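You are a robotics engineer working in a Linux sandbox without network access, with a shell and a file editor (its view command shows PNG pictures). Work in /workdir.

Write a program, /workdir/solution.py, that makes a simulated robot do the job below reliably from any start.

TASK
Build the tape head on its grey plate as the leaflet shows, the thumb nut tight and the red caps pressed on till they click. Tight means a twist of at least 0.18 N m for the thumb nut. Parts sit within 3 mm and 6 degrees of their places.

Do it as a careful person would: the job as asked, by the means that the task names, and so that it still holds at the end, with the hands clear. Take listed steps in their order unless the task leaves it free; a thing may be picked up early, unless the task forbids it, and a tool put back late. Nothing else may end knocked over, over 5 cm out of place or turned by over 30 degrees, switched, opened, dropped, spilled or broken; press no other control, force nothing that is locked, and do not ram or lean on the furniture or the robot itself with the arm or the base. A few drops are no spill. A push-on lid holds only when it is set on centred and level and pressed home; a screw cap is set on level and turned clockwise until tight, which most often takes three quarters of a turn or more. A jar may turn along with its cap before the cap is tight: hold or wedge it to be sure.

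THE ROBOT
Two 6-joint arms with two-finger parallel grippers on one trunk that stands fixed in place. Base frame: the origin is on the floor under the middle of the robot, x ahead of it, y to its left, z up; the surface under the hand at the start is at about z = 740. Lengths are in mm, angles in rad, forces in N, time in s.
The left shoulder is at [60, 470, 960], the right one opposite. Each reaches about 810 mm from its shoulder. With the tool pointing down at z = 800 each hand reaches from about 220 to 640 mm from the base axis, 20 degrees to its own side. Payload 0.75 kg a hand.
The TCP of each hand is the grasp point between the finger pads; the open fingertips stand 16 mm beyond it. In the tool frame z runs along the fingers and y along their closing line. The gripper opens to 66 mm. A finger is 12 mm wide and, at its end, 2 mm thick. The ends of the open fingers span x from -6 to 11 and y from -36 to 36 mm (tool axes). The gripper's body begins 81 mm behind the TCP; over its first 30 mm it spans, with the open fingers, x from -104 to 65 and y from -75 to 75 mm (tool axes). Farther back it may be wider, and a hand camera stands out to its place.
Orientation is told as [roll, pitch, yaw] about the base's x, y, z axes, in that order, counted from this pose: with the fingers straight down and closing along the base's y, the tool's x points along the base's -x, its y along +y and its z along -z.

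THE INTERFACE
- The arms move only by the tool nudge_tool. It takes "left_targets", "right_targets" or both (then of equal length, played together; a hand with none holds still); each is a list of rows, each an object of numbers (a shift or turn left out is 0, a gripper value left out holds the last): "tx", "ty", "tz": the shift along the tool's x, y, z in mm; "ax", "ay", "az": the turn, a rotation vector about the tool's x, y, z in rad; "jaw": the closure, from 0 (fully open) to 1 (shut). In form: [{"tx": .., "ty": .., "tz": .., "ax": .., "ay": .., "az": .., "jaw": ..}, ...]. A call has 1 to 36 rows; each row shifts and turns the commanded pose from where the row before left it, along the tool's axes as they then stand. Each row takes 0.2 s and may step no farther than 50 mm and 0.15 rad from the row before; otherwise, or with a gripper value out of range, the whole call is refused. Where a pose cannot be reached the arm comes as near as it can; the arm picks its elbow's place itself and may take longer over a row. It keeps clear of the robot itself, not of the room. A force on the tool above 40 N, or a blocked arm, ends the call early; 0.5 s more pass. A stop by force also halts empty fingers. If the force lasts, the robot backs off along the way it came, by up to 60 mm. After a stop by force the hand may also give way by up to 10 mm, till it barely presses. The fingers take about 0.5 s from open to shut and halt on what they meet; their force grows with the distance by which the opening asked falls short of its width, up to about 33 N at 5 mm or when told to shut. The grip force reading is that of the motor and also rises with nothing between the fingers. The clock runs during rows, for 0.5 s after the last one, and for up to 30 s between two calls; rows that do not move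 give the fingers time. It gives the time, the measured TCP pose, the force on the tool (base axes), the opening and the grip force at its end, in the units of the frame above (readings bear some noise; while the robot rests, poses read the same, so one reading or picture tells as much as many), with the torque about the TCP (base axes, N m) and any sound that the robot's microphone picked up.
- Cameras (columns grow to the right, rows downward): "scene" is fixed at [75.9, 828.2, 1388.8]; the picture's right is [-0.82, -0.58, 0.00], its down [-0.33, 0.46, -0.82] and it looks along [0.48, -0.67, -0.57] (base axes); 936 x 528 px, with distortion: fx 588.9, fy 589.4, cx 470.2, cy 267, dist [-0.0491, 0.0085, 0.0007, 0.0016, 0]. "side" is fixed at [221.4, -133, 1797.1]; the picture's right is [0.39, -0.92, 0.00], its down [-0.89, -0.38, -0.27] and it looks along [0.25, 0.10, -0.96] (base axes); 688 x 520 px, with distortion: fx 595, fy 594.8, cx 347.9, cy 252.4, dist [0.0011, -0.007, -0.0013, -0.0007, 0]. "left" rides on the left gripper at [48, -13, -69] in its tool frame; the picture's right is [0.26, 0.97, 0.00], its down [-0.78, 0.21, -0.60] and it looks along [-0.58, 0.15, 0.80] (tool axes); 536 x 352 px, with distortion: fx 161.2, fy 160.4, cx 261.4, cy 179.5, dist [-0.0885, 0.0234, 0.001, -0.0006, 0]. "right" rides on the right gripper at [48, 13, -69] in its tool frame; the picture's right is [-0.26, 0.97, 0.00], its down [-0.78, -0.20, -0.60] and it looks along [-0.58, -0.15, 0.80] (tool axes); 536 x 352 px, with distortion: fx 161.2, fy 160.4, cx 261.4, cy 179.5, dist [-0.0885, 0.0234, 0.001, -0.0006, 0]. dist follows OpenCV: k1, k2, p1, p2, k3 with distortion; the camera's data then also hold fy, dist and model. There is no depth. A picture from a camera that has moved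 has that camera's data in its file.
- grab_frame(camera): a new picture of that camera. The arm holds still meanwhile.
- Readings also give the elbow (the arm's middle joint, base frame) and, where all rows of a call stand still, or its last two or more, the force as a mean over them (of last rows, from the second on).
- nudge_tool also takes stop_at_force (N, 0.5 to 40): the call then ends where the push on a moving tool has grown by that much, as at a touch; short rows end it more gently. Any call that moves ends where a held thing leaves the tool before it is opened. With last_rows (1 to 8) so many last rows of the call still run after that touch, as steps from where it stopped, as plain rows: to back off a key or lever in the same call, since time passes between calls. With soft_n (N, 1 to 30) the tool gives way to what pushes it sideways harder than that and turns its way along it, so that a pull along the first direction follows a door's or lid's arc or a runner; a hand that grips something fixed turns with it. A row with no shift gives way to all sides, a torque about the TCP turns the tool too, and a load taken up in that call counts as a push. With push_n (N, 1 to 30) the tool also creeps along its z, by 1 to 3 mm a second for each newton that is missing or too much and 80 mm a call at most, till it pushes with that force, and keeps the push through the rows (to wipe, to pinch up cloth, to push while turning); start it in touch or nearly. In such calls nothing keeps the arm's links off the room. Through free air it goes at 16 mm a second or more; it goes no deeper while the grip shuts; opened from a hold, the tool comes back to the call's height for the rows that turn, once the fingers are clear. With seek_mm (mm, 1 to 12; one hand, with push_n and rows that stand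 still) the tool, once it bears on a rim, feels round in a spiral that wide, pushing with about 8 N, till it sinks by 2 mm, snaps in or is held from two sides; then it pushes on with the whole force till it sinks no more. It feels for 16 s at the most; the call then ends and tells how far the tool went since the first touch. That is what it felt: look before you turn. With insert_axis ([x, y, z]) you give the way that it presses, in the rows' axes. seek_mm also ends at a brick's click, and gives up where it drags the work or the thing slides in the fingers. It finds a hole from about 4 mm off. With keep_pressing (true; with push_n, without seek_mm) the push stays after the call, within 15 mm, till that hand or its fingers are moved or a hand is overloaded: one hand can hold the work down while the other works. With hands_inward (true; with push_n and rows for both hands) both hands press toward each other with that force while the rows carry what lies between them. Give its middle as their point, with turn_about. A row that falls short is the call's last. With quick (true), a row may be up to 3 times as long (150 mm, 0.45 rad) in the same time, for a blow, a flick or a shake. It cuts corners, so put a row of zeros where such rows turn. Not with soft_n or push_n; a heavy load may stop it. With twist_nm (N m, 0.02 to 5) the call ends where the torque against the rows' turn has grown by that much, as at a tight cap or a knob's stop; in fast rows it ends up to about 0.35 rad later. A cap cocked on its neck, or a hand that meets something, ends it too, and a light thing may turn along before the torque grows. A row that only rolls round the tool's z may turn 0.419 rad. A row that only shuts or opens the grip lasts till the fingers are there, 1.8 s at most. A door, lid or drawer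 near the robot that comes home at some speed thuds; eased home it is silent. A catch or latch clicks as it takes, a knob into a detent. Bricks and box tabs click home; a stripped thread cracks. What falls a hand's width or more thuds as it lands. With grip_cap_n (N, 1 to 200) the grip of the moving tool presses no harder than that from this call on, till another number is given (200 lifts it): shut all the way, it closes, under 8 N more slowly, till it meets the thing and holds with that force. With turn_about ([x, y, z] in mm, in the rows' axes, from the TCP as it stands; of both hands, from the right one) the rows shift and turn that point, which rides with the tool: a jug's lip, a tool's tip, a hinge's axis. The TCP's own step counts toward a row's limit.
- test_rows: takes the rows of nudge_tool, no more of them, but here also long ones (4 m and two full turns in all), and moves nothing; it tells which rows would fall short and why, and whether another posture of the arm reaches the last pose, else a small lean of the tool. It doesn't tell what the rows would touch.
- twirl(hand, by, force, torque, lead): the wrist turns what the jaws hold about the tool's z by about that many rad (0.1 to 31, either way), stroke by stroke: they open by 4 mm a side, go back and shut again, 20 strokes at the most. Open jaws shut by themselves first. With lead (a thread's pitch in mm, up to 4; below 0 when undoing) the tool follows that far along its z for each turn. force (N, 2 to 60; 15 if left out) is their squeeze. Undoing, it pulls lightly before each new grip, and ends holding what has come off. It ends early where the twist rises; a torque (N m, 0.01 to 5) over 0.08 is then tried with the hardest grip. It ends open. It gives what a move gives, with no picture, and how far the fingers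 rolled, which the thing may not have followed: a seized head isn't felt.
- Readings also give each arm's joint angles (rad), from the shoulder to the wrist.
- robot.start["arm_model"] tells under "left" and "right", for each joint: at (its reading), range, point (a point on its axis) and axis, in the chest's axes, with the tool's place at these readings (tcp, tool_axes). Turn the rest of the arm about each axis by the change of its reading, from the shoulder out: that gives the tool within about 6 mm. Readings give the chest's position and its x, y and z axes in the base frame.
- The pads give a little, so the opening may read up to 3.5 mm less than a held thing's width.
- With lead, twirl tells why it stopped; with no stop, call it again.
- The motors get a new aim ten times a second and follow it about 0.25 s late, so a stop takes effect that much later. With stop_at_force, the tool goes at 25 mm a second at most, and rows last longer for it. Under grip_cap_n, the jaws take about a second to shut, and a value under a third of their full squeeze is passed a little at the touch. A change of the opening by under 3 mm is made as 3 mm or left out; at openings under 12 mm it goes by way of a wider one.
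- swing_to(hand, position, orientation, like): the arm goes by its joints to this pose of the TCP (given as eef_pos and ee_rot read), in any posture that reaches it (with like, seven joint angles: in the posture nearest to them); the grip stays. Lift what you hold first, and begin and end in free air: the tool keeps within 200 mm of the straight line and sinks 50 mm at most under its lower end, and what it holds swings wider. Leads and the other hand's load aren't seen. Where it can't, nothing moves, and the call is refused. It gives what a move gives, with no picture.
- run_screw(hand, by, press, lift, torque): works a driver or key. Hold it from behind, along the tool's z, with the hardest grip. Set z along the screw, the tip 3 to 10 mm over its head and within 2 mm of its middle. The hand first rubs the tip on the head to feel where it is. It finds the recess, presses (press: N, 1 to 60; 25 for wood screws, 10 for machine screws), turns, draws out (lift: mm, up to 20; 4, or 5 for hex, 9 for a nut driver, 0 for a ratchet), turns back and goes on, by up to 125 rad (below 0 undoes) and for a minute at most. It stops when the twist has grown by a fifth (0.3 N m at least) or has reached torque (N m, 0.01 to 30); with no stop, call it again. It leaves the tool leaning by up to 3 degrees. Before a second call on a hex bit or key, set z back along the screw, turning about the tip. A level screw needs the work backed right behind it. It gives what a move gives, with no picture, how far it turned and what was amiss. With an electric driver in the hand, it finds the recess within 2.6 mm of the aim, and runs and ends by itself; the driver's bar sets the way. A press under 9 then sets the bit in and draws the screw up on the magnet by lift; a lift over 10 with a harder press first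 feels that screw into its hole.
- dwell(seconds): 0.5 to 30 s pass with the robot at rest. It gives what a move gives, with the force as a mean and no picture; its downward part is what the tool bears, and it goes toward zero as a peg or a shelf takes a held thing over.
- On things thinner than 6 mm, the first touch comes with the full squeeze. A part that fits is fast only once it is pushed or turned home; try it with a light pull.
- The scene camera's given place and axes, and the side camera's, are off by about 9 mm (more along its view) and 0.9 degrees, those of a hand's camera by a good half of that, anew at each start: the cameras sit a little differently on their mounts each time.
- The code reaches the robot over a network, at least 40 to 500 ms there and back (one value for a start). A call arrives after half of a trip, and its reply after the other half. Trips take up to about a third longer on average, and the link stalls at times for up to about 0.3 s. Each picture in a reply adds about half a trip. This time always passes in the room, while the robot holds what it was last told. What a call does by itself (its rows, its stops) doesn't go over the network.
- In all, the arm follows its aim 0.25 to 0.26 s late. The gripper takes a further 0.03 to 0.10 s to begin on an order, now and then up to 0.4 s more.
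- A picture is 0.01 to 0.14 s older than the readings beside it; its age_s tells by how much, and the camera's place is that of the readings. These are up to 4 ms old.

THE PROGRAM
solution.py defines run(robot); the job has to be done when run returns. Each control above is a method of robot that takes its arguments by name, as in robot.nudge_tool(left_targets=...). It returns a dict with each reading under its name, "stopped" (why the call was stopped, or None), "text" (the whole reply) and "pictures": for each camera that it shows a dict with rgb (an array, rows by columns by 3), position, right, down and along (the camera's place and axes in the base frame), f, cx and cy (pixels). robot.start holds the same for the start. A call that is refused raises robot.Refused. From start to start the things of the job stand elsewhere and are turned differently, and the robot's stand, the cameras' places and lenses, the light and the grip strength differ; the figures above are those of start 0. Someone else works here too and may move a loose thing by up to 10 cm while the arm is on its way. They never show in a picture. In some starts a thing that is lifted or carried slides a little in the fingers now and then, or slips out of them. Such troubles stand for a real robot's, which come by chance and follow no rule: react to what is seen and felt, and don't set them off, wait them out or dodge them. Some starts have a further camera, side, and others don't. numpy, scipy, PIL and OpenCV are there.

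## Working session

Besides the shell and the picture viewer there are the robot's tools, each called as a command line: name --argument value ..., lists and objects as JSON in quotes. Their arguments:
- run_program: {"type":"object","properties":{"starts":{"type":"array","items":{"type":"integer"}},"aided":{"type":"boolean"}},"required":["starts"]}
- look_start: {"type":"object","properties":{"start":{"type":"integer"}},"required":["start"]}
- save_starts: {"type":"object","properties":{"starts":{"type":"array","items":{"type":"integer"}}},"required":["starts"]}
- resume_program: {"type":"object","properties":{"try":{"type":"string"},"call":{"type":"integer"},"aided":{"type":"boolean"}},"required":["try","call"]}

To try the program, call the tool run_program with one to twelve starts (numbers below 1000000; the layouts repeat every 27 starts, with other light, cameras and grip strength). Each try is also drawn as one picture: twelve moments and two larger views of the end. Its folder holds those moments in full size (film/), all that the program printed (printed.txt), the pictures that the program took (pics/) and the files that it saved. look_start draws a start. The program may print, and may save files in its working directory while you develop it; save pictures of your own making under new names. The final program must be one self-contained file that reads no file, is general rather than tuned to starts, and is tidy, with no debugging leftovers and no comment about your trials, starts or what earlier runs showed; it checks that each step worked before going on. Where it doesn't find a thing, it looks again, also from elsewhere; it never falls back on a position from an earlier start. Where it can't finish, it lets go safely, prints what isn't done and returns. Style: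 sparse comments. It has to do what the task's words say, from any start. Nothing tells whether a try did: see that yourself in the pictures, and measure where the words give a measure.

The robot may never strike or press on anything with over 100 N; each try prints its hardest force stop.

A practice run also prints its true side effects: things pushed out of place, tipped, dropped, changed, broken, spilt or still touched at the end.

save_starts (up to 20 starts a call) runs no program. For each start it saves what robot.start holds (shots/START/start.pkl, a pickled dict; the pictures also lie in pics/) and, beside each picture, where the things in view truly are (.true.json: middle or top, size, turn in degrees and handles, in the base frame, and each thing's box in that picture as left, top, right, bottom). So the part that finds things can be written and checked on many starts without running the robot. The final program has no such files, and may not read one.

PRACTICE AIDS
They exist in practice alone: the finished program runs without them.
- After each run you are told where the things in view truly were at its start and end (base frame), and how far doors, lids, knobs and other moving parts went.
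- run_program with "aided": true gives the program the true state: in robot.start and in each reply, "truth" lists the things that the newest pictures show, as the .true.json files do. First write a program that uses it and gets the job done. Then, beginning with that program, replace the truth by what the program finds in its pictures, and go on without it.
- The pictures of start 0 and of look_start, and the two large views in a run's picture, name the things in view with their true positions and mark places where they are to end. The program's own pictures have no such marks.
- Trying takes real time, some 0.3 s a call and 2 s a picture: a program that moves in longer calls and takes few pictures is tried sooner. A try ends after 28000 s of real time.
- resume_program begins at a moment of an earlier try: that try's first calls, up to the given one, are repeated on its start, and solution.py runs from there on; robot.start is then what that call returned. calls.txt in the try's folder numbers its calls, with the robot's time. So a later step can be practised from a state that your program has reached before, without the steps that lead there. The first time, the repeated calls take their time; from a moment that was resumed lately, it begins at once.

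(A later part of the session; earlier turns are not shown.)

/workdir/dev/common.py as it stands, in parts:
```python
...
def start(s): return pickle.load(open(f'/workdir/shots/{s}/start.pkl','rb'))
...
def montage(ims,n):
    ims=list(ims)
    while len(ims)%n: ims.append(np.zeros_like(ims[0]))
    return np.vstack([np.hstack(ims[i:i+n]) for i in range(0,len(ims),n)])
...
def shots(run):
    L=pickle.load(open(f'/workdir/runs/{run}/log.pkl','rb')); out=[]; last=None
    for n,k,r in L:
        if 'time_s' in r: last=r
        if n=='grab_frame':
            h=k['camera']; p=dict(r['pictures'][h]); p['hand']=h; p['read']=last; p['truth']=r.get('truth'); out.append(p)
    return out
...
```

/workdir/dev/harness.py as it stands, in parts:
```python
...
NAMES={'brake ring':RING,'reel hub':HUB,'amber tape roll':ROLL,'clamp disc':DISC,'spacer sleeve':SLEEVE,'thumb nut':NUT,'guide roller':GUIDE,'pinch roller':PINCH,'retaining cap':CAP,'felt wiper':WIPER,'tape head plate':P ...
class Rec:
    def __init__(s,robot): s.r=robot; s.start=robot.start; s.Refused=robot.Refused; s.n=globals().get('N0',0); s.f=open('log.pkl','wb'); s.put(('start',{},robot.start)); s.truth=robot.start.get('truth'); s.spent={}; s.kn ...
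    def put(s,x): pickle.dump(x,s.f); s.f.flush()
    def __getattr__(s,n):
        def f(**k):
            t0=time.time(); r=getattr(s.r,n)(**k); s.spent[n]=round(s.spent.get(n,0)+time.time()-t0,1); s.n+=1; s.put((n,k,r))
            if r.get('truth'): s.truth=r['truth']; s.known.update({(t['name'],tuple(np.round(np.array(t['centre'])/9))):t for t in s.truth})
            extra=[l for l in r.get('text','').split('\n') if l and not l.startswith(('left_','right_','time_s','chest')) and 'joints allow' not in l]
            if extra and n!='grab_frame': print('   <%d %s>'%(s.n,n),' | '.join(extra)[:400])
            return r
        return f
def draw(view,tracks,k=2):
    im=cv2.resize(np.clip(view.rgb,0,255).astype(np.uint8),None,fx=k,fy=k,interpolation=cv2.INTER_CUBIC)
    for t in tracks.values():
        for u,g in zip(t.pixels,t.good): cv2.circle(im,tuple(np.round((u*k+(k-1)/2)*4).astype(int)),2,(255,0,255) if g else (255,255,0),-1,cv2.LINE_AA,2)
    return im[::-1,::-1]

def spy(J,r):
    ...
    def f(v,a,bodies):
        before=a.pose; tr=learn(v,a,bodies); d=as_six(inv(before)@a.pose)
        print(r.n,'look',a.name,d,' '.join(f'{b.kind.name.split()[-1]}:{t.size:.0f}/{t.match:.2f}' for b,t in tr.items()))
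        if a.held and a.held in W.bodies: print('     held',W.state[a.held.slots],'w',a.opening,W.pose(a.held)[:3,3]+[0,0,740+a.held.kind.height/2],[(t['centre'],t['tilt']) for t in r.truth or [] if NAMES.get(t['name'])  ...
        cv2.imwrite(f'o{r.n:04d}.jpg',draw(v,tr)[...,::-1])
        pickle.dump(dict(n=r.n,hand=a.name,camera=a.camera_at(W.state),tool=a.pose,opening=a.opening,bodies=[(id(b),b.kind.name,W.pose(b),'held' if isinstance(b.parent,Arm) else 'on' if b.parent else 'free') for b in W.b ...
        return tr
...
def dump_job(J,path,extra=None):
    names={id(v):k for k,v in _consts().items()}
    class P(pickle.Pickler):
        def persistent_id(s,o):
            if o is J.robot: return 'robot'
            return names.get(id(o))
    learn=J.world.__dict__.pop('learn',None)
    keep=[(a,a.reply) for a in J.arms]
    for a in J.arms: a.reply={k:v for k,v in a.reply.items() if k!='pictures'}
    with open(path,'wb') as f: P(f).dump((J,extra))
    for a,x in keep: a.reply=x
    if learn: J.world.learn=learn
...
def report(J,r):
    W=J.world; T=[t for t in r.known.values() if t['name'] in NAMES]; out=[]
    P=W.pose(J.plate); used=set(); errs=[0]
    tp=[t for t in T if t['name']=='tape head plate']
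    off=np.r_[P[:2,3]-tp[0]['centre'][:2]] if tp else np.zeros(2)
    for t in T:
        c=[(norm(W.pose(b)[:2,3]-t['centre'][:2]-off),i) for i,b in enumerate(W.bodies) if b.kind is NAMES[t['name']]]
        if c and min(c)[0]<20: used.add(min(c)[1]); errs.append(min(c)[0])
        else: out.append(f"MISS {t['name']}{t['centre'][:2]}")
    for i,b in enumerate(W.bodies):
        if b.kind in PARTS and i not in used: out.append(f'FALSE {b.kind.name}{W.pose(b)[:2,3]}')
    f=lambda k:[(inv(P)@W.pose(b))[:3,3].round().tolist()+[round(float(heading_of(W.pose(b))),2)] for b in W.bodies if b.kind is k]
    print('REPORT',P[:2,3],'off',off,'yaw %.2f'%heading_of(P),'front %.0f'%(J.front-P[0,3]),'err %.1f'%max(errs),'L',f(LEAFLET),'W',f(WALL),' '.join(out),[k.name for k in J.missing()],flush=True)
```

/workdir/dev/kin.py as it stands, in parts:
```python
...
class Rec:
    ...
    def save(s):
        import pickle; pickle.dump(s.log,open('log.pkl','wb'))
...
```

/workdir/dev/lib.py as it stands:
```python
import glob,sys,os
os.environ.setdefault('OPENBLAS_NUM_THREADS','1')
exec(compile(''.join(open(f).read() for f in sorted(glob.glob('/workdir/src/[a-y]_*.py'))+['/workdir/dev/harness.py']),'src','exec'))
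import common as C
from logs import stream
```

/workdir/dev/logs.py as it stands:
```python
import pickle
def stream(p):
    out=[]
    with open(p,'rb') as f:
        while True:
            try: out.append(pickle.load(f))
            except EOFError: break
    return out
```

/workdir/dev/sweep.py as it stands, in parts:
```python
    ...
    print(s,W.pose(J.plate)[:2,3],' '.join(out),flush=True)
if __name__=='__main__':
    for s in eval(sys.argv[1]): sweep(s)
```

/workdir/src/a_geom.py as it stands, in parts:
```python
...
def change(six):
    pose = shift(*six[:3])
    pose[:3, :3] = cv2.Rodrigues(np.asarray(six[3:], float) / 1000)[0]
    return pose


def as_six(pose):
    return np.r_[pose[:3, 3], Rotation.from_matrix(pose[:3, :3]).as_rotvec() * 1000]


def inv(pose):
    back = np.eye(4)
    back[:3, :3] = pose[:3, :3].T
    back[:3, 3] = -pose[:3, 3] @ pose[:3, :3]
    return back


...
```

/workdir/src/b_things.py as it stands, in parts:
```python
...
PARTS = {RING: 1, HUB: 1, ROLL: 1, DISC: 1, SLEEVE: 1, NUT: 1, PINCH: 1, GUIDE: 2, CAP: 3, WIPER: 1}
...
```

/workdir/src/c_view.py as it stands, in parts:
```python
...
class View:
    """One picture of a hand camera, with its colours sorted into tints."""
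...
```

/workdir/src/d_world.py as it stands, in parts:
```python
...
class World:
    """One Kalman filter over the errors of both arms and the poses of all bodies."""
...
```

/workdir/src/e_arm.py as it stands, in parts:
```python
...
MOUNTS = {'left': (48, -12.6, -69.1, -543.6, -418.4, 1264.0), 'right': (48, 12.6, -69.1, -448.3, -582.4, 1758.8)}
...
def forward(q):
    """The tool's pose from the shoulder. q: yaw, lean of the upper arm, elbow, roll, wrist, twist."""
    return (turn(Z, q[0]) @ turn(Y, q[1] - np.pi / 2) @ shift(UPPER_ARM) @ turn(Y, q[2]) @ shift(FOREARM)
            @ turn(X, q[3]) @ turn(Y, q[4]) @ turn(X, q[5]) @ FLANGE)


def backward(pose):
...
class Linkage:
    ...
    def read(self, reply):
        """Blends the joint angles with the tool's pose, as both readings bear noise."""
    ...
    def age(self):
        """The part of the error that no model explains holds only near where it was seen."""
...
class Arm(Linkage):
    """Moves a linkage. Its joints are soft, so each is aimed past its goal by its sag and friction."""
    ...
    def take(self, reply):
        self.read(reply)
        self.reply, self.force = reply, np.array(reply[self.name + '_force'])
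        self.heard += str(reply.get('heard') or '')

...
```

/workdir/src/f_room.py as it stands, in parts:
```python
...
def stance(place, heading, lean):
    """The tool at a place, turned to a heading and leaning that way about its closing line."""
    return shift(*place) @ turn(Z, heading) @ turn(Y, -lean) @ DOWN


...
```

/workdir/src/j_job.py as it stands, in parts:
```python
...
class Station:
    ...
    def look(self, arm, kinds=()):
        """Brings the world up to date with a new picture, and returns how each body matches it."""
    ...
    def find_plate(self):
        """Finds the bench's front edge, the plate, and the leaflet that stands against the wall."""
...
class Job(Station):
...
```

```bash
cd /workdir; python3 - <<'E'
p='/workdir/dev/harness.py'; s=open(p).read()
s=s.replace("class Rec:\n","import builtins\nsay=builtins.print\ndef quiet():\n    f=open('debug.txt','w')\n    globals()['print']=lambda *a,**k: say(*a,**{**k,'file':f,'flush':True})\nclass Rec:\n")
s=s.replace("    print('REPORT'","    say('REPORT'")
open(p,'w').write(s)
E
cat > dev/t19.py <<'E'
from lib import *
import io,contextlib
class Still:
    class Refused(Exception): pass
    def __init__(s,start): s.start=start; s.known={}
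def replay(run,verbose=False):
    L=stream(f'/workdir/runs/{run}/log.pkl'); R=Still(L[0][2]); J=Job(R); W=J.world
    for n,k,r in L: R.known.update({(t['name'],tuple(np.round(np.array(t['centre'])/9))):t for t in r.get('truth') or []})
    ims=[]; it=iter(enumerate(L[1:],1)); cur=[0]; frames=[]
    for i,(n,k,r) in it:
        if n!='grab_frame': last=r
        else: frames.append((i,k['camera'],last,r))
    class End(Exception): pass
    def view(arm):
        if not frames: raise End
        i,name,last,r=frames.pop(0); assert name==arm.name; cur[0]=i
        arm.take(last); arm.age(); return View(r['pictures'][name])
    learn=W.learn
    def f(v,a,bodies):
        before=a.pose; tr=learn(v,a,bodies); d=as_six(inv(before)@a.pose)
        print(cur[0],'look',a.name,d,' '.join(f'{b.kind.name.split()[-1]}:{t.size:.0f}/{t.match:.2f}' for b,t in tr.items()))
        if verbose: ims.append(draw(v,tr,1.5))
        return tr
    W.learn=f
    Arm.view=view; Arm.swing=lambda s,q:None; J.travel=lambda a,g:None
    J.find_plate()
    while frames: J.look(J.arms[frames[0][1]=='right'],PARTS)
    return J,R,ims[2:]
if __name__=='__main__':
    for s in eval(sys.argv[1]):
        v=len(sys.argv)>2
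        with contextlib.redirect_stdout(sys.stdout if v else io.StringIO()): J,R,ims=replay(f'015_start{s}',v)
        print(s,end=' '); report(J,R)
        if v: C.save('a',C.montage([ims[i] for i in eval(sys.argv[2])],2))
E
cd dev; python3 t19.py '[2]' '[0,1,2,3,6,7,12,13]' | cut -c1-200 | head -70
```

```text
0 look left [ 0. -0. -0.  0.  0.  0.] fingers:129/0.81
0 look right [-0.  0.  0. -0.  0.  0.] fingers:130/0.64
5 look left [0. 0. 0. 0. 0. 0.] 
   plate 0.7584603
   try plate [553. 100.   0.] 118 0.65 309
   try plate [553. 100.   0.] 115 0.58 192
   leaflet 0.5819185
   try leaflet [645.68  84.63   0.  ] 30 0.62 43
   score 0.91   try brake ring [498.   495.84   0.  ] 37 0.55 51
   score 0.96   try thumb nut [ 585.   -218.16    0.  ] 16 0.83 47
   score 0.89   try thumb nut [ 468.   -161.16    0.  ] 25 0.43 16
   score 0.66   try reel hub [450.   345.84   0.  ] 67 0.47 176
   score 0.78   try felt wiper [ 465.   -140.16    0.  ] 72 0.38 67
   score 0.50   try felt wiper [ 465.   -155.16    0.  ] 110 0.35 50
   score 0.52   try spacer sleeve [402.   348.84   0.  ] 16 0.17 5
7 look left [ -3.01  -5.12  -1.98  10.28   5.33 -47.18] plate:56/0.41 leaflet:57/0.04 wall:6/0.27 ring:44/0.03
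FORGET brake ring [481.22 488.14]
   score 0.81   try tape roll [627.   408.84   0.  ] 67 0.63 172
   score 0.75   try reel hub [444.   330.84   0.  ] 82 0.75 232
   score 0.88   try brake ring [489.   465.84   0.  ] 43 0.84 88
9 look left [-7.32  4.13  5.55  0.32 -2.22 16.16] plate:7/0.00 leaflet:27/0.82 wall:6/0.60 roll:125/0.70
12 look right [  0.42   4.03  -0.35  59.41 -36.4  -12.68] plate:123/0.65 leaflet:53/0.63 wall:7/0.05 nut:8/0.15 hub:20/0.37
   score 0.96   try spacer sleeve [ 525.   -332.16    0.  ] 11 1.00 40
   score 0.97   try red cap [ 402.   -167.16    0.  ] 30 0.82 36
   score 0.86   try pinch roller [387.   -38.16   0.  ] 64 0.80 101
   score 0.85   try felt wiper [ 468.   -158.16    0.  ] 46 0.81 107
   score 0.78   try guide roller [ 633.   -332.16    0.  ] 26 0.81 84
   score 0.85   try red cap [ 537.   -170.16    0.  ] 20 0.75 38
   score 0.77   try red cap [ 582.   -122.16    0.  ] 18 0.84 45
14 look right [ 0.41 -0.8   0.56  0.58 -5.76 -4.82] plate:37/0.38 leaflet:19/0.81 wall:7/0.00 nut:14/0.12 sleeve:16/0.85 cap:36/0.82 roller:64/0.89 wiper:54/0.52 roller:29/0.89 cap:16/0.86 cap:5/0.66
   score 0.85   try clamp disc [ 711.   -212.16    0.  ] 35 0.96 174
   score 0.52   try thumb nut [ 477.   -137.16    0.  ] 4 1.00 6
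   score 0.51   try spacer sleeve [ 363.   -209.16    0.  ] 28 0.25 10
16 look right [-2.19 -1.07  0.51  0.2  -1.38 -3.46] plate:52/0.57 leaflet:35/0.71 wall:13/0.54 nut:28/0.07 sleeve:24/0.50 roller:44/0.94 cap:29/0.40 cap:38/0.71 disc:49/0.90
   score 0.47   try spacer sleeve [ 660.   -131.16    0.  ] 5 0.29 6
19 look left [ 0.24 -0.3   0.67  0.3  -0.51  0.09] plate:128/0.17 leaflet:19/0.22 roll:13/0.36 hub:74/0.39 ring:50/0.06 cap:37/0.48 roller:64/0.17 wiper:19/0.06
FORGET brake ring [495.56 464.77]
FORGET pinch roller [390.68 -36.83]
   score 0.94   try brake ring [501.   483.84   0.  ] 51 0.39 46
   score 0.89   try pinch roller [393.   -44.16   0.  ] 66 0.84 104
   score 0.46   try thumb nut [504.   480.84   0.  ] 16 0.29 23
21 look left [ 0.94  0.32 -0.96  6.22  0.39 -0.13] plate:52/0.25 wall:7/0.71 roll:65/0.76 hub:94/0.83
   score 0.91   try brake ring [495.   462.84   0.  ] 65 0.72 97
23 look left [ 0.04  0.43  0.77  1.82 -1.14 -1.42] leaflet:10/0.00 wall:5/1.00 roll:115/0.77
26 look right [-0.25  0.01  0.12  0.16 -1.2   0.44] plate:166/0.81 leaflet:67/0.87 wall:8/0.37 nut:8/0.14 sleeve:16/1.00 cap:30/0.49 wiper:59/0.90 roller:21/0.70 cap:23/0.65 cap:21/0.78 disc:30/0.94 r
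28 look right [-0.09 -0.17  0.24 -1.6  -0.34 -1.34] plate:33/0.31 wall:8/1.00 nut:13/0.11 sleeve:22/0.90 cap:23/0.46 wiper:92/0.68 roller:33/0.87 disc:40/0.90
30 look right [ 0.03  0.01  0.11  0.22 -0.19 -0.16] leaflet:17/0.59 wall:14/0.57 nut:35/0.07 roller:54/0.95 cap:17/0.28 disc:43/0.91
FORGET thumb nut [ 596.71 -228.99]
   score 1.00   try thumb nut [ 600.   -236.16    0.  ] 33 0.80 50
33 look left [ 0.35  0.49 -0.38  5.39  1.11 -0.05] plate:159/0.23 leaflet:18/0.14 wall:3/0.00 roll:24/0.29 hub:97/0.38 wiper:47/0.15 roller:62/0.68 ring:63/0.11
FORGET felt wiper [ 471.57 -153.26]
FORGET brake ring [492.47 464.19]
   score 0.97   try brake ring [495.   474.84   0.  ] 65 0.57 64
35 look left [ 2.01  2.28  0.65  0.86  3.   -6.66] plate:46/0.55 leaflet:63/0.09 wall:5/0.86 roll:61/0.63 hub:85/0.81 ring:10/0.16
   score 0.48   try spacer sleeve [615.   396.84   0.  ] 5 0.21 9
37 look left [ 0.    0.94  0.42 -1.3   0.56 -2.12] plate:59/0.42 leaflet:101/0.24 wall:5/0.81 roll:95/0.75 hub:19/0.87 ring:100/0.10
FORGET brake ring [491.81 472.54]
   score 0.99   try brake ring [489.   465.84   0.  ] 79 0.78 83
   score 0.48   try spacer sleeve [630.   276.84   0.  ] 3 0.15 6
41 look right [-0.3   0.01 -0.32 -0.93 -0.58 -0.02] plate:117/0.83 leaflet:27/0.68 hub:30/0.46 sleeve:11/0.93 cap:30/0.64 roller:15/0.88 cap:14/0.66 roller:61/0.27 nut:2/0.67
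   score 0.82   try felt wiper [ 474.   -158.16    0.  ] 51 0.76 110
   score 0.60   try spacer sleeve [ 363.   -242.16    0.  ] 24 0.57 16
   score 0.48   try guide roller [ 363.   -212.16    0.  ] 68 0.77 85
2 REPORT [534.8   77.97] off [-0.2  -0.03] yaw 0.01 front -172 err 4.6 L [[104.0, 8.0, -0.0, -0.01]] W [[250.0, 9.0, -0.0, -0.0]] FALSE spacer sleeve[ 362.09 -240.44] []
```

View /workdir/v/a.png

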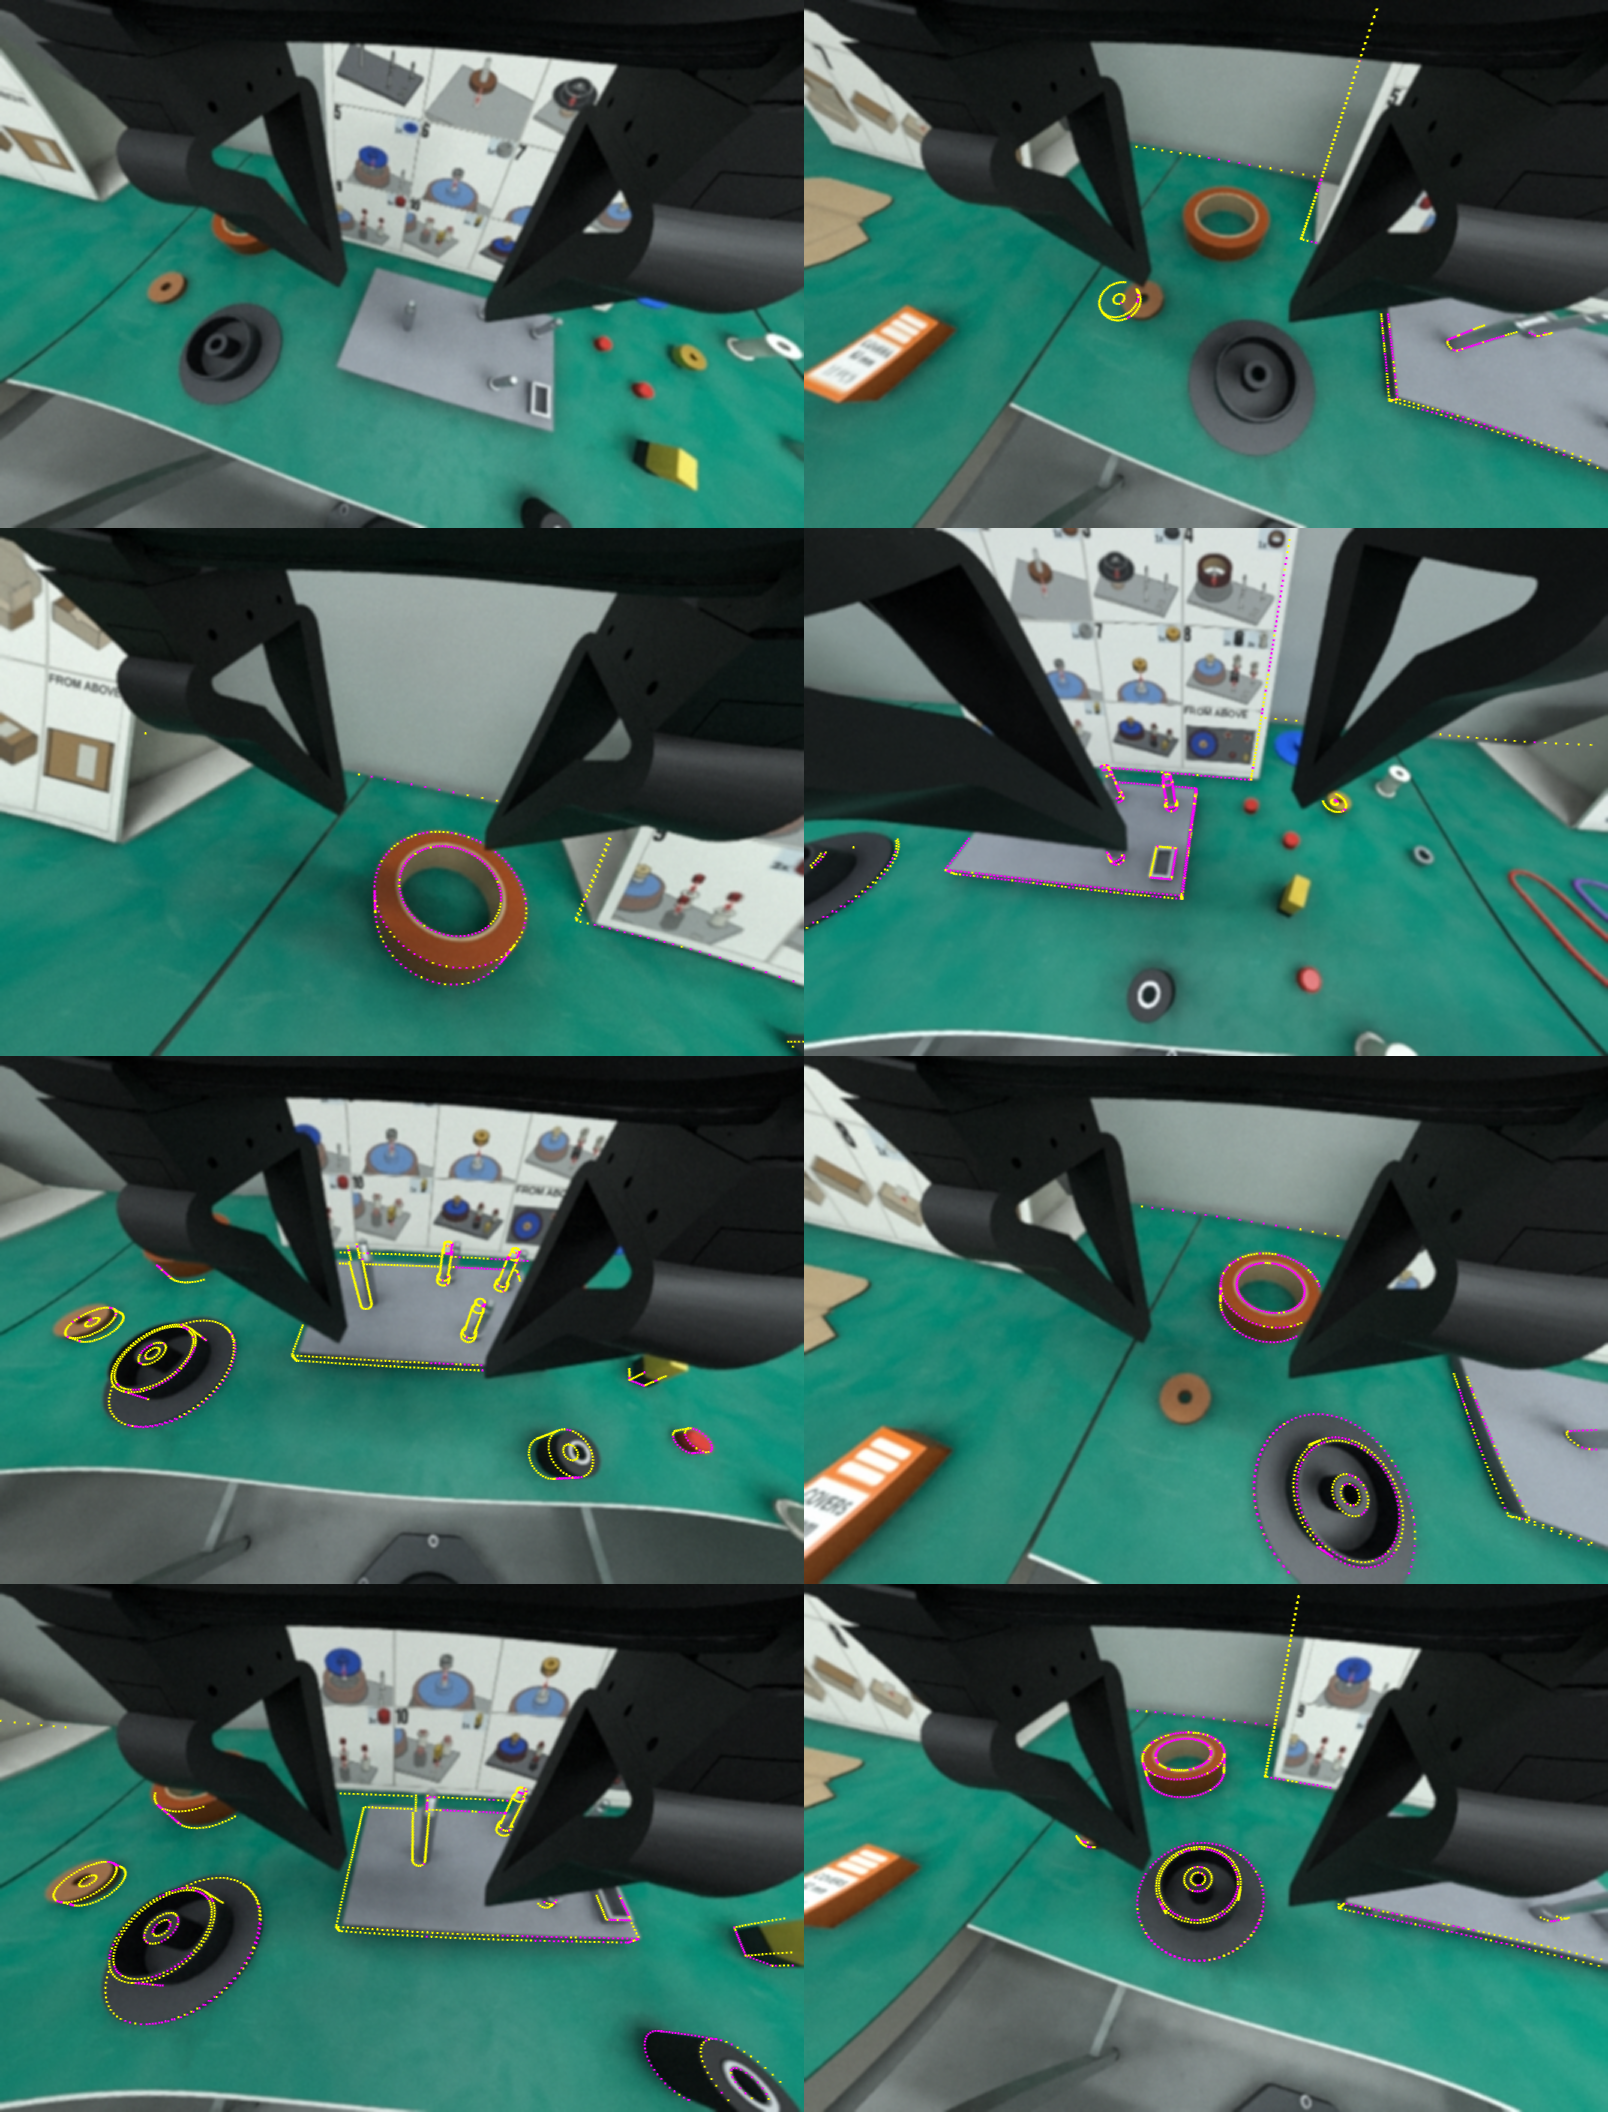

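```bash
cd /workdir/dev; cat > t23.py <<'E'
from t19 import *
for s in eval(sys.argv[1]):
    with contextlib.redirect_stdout(io.StringIO()): J,R,ims=replay(f'015_start{s}')
    W=J.world
    for a in J.arms:
        p=R.start['pictures'][a.name]; cam=np.eye(4); cam[:3,:3]=np.array([p['right'],p['down'],p['along']]).T; cam[:3,3]=np.array(p['position'])-(0,0,740)
        b=Arm(R,World(),a.name); giv=as_six(inv(change(MOUNTS[a.name]))@inv(b.shoulder@b.told)@cam)
        print(s,a.name,'giv',giv.round(0),'f %.0f'%p['f'],'mount',W.state[a.mount].round(1),'off',W.state[a.offsets].round(0),'flex',W.state[a.flex][1:5].round(0),'stand',W.state[a.stand].round(0),'tip',W.state[a.tip].round(0))
E
python3 t23.py '[2,0,5,11,20,24]' | tr -s ' '
```

```text
2 left giv [ 0. 0. 3. 1. -2. -0.] f 161 mount [ 5.4 -0.7 -11.4 -4.3 -0.4 4.4] off [ 30. 31. -23. -101. 39. -6.] flex [-2. -3. 2. 4.] stand [ 2. 1. 3. -4. 7. 0.] tip [ 1. 0. -0. -1. -2. -0.]
2 right giv [-0. -0. 0. -0. -1. 1.] f 161 mount [-2.3 -1.2 5.6 3.1 2.1 -1.1] off [ 29. 12. -5. -68. -22. 2.] flex [-0. 0. 6. 5.] stand [-1. -1. 2. -1. -3. 0.] tip [-0. -0. -0. 1. 1. 0.]
0 left giv [ 0. -0. 0. 1. 1. -1.] f 161 mount [ 2.2 -2.6 0.3 -6.5 0.2 -3.2] off [-17. 6. -12. 8. -28. 28.] flex [-0. -4. 2. 2.] stand [-0. 2. -1. -3. 7. -0.] tip [ 1. 0. -0. 0. -1. 1.]
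0 right giv [-1. 0. 0. 1. 0. -2.] f 161 mount [-5.7 -4.7 0.7 -3.9 1.1 -2.1] off [-27. 7. -1. 27. 21. 80.] flex [-1. -0. 1. -2.] stand [ 2. -1. 2. 1. 1. -0.] tip [ 0. 0. -0. -0. 0. 1.]
5 left giv [-0. 0. 0. -0. 2. 0.] f 161 mount [11.2 -0.6 -4.4 5.4 1.1 5.4] off [-11. -8. 4. 29. -5. -18.] flex [ 0. -1. 1. -2.] stand [ 0. -2. -0. 2. 6. -0.] tip [ 0. -0. 0. 0. 1. -0.]
5 right giv [ 1. -0. -0. 1. 1. 0.] f 161 mount [ 4.1 8.1 -1.5 3.6 -1.3 -5.6] off [ 14. 6. -2. -55. 10. 11.] flex [-0. 0. 3. 3.] stand [-0. 2. -0. -1. -1. 0.] tip [-0. 0. -0. 1. 1. 0.]
11 left giv [ 0. -0. -0. 1. 1. -1.] f 161 mount [ 4.1 2.5 -5.3 -3.4 0.5 -6. ] off [ 18. 10. -14. -62. -12. 12.] flex [ 1. -2. 4. -1.] stand [ 0. 1. 2. 1. -1. 0.] tip [-0. 0. -0. 1. -1. 0.]
11 right giv [-0. 1. 0. 0. -0. -0.] f 161 mount [-0.4 -2.4 -6.3 3.5 0.9 0.6] off [ 4. 2. -9. -27. -10. -29.] flex [-0. 0. 1. 4.] stand [-0. 0. -2. -0. 4. 0.] tip [ 0. 0. -0. -0. 0. -1.]
20 left giv [ 0. 0. 0. -1. 0. 1.] f 161 mount [-1.8 -2.8 -4.6 -1.8 1.3 3.4] off [-22. 1. -10. 92. -25. 42.] flex [-0. -1. 5. 10.] stand [-4. -0. -0. 6. 6. -0.] tip [ 1. -0. -0. -1. 2. 1.]
20 right giv [-0. -0. -0. 0. 0. 0.] f 161 mount [ 0.5 -2.4 0.4 -6.5 -0.1 -1.4] off [-30. 18. -10. 78. 19. -4.] flex [-1. -1. 3. 0.] stand [ 4. 1. 2. 1. -2. -0.] tip [-0. 0. -0. 1. 1. -0.]
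24 left giv [ 0. -0. 0. 0. -1. 0.] f 161 mount [-3.9 -7. -5. 0.7 -4. 0.6] off [ -3. 2. -5. 11. 3. -14.] flex [ 0. -0. 1. 5.] stand [ 0. -1. 1. -2. 3. -0.] tip [ 0. -0. -0. 1. 1. -0.]
24 right giv [-0. 0. 0. -2. -2. -0.] f 161 mount [-5.4 -1. -0.4 -3.8 1.3 11.4] off [ 6. -26. 32. 19. -72. 8.] flex [ 1. 1. -1. -0.] stand [-1. 0. -0. -0. -1. 0.] tip [ 0. 0. -0. -1. -1. 0.]
```

```bash
cd /workdir/dev; cat > t23.py <<'E'
from t19 import *
O=[]
for s in [0, 2, 5, 11, 12, 20, 22, 24, 26, 33, 41, 48]:
    with contextlib.redirect_stdout(io.StringIO()): J,R,ims=replay(f'015_start{s}')
    W=J.world
    for a in J.arms:
        o=W.state[a.offsets]; O.append(o)
        e=[]
        for p in ((270,400*a.side,230),(400,200*a.side,150),(450,100*a.side,60),(400,-100*a.side,100)):
            q=backward(inv(a.shoulder)@stance(p,0,0)); e.append((forward(q+o/1000)-forward(q))[:3,3].round())
        print(s,a.name,o.round(),*e)
O=np.array(O); print(np.sqrt((O**2).mean(0))); print(np.corrcoef(O.T))
E
python3 t23.py | tr -s ' '
```

```text
0 left [-17. 6. -12. 8. -28. 28.] [ 8. -5. 2.] [ 3. -10. 1.] [ 1. -11. 0.] [ -4. -10. 0.]
0 right [-27. 7. -1. 27. 21. 80.] [-3. -2. -1.] [ 1. -8. -3.] [ 3. -10. -4.] [ 7. -10. -4.]
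2 left [ 30. 31. -23. -101. 39. -6.] [ -4. -12. 1.] [-5. -3. -6.] [-6. 1. -9.] [ -6. 6. -11.]
2 right [ 29. 12. -5. -68. -22. 2.] [ 8. -4. -1.] [ 4. 4. -3.] [ 1. 5. -5.] [-2. 5. -5.]
5 left [-11. -8. 4. 29. -5. -18.] [1. 3. 1.] [ 0. -0. 2.] [ 0. -1. 3.] [-0. -2. 4.]
5 right [ 14. 6. -2. -55. 10. 11.] [ 1. -7. -0.] [ 1. -4. -2.] [ 0. -3. -2.] [ 1. -3. -3.]
11 left [ 18. 10. -14. -62. -12. 12.] [ 4. -10. 2.] [ 3. -7. -0.] [ 3. -5. -1.] [ 0. -4. -1.]
11 right [ 4. 2. -9. -27. -10. -29.] [ 6. -2. 2.] [6. 1. 1.] [5. 1. 1.] [4. 1. 1.]
12 left [ 10. 3. -6. -31. 0. -23.] [ 1. -4. 1.] [ 1. -2. 0.] [ 1. -1. 0.] [ 0. -0. 0.]
12 right [-6. 1. 1. 8. -2. 24.] [ 0. 0. -0.] [ 1. -1. -1.] [ 1. -1. -1.] [ 2. -1. -1.]
20 left [-22. 1. -10. 92. -25. 42.] [12. 9. 4.] [11. -0. 3.] [10. -2. 3.] [ 8. -3. 4.]
20 right [-30. 18. -10. 78. 19. -4.] [-3. 8. -1.] [-2. 0. -5.] [-1. -3. -7.] [-0. -5. -8.]
22 left [-11. -6. 3. 55. -6. 40.] [3. 7. 1.] [4. 3. 2.] [4. 2. 3.] [4. 1. 3.]
22 right [ 13. 9. -8. -27. 8. -2.] [ 2. -2. 0.] [-0. 1. -2.] [-2. 1. -3.] [-3. 0. -3.]
24 left [ -3. 2. -5. 11. 3. -14.] [1. 1. 1.] [1. 0. 0.] [ 1. -0. 0.] [0. 0. 0.]
24 right [ 6. -26. 32. 19. -72. 8.] [ 3. 6. -3.] [1. 8. 3.] [ 1. 10. 5.] [ 0. 14. 6.]
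26 left [ -0. -4. -1. -12. -13. 28.] [ 2. -3. 1.] [ 1. -4. 2.] [ 1. -4. 2.] [-1. -4. 3.]
26 right [ 7. 18. -10. -45. 40. -71.] [-2. -8. -1.] [-1. -8. -5.] [-2. -8. -6.] [ -1. -10. -7.]
33 left [ 6. -3. -1. 3. -16. 59.] [4. 1. 1.] [5. 0. 2.] [6. 0. 2.] [ 6. -1. 3.]
33 right [ 4. 18. -19. -16. -2. -5.] [ 6. -0. 1.] [ 5. 2. -3.] [ 3. 2. -5.] [ 1. 1. -5.]
41 left [ -4. 5. 0. 10. -30. 62.] [ 6. -1. -1.] [ 4. -3. -2.] [ 3. -4. -3.] [ 2. -5. -3.]
41 right [-23. 6. -6. 59. 15. 14.] [-3. 6. 1.] [-1. -0. -1.] [-0. -2. -1.] [ 1. -4. -1.]
48 left [ 16. 7. -5. -54. 41. 48.] [-8. -5. 1.] [-7. 2. -1.] [-7. 4. -2.] [-5. 6. -2.]
48 right [ 0. -13. 9. 24. -10. 25.] [-2. 4. 0.] [-3. 3. 3.] [-2. 4. 4.] [-3. 4. 5.]
[16.05 12.09 11.16 47.16 24.89 35.12]
[[ 1. 0.22 -0.14 -0.91 0.08 -0.31]
 [ 0.22 1. -0.89 -0.44 0.68 -0.27]
 [-0.14 -0.89 1. 0.34 -0.59 0.22]
 [-0.91 -0.44 0.34 1. -0.3 0.33]
 [ 0.08 0.68 -0.59 -0.3 1. -0.23]
 [-0.31 -0.27 0.22 0.33 -0.23 1. ]]
```

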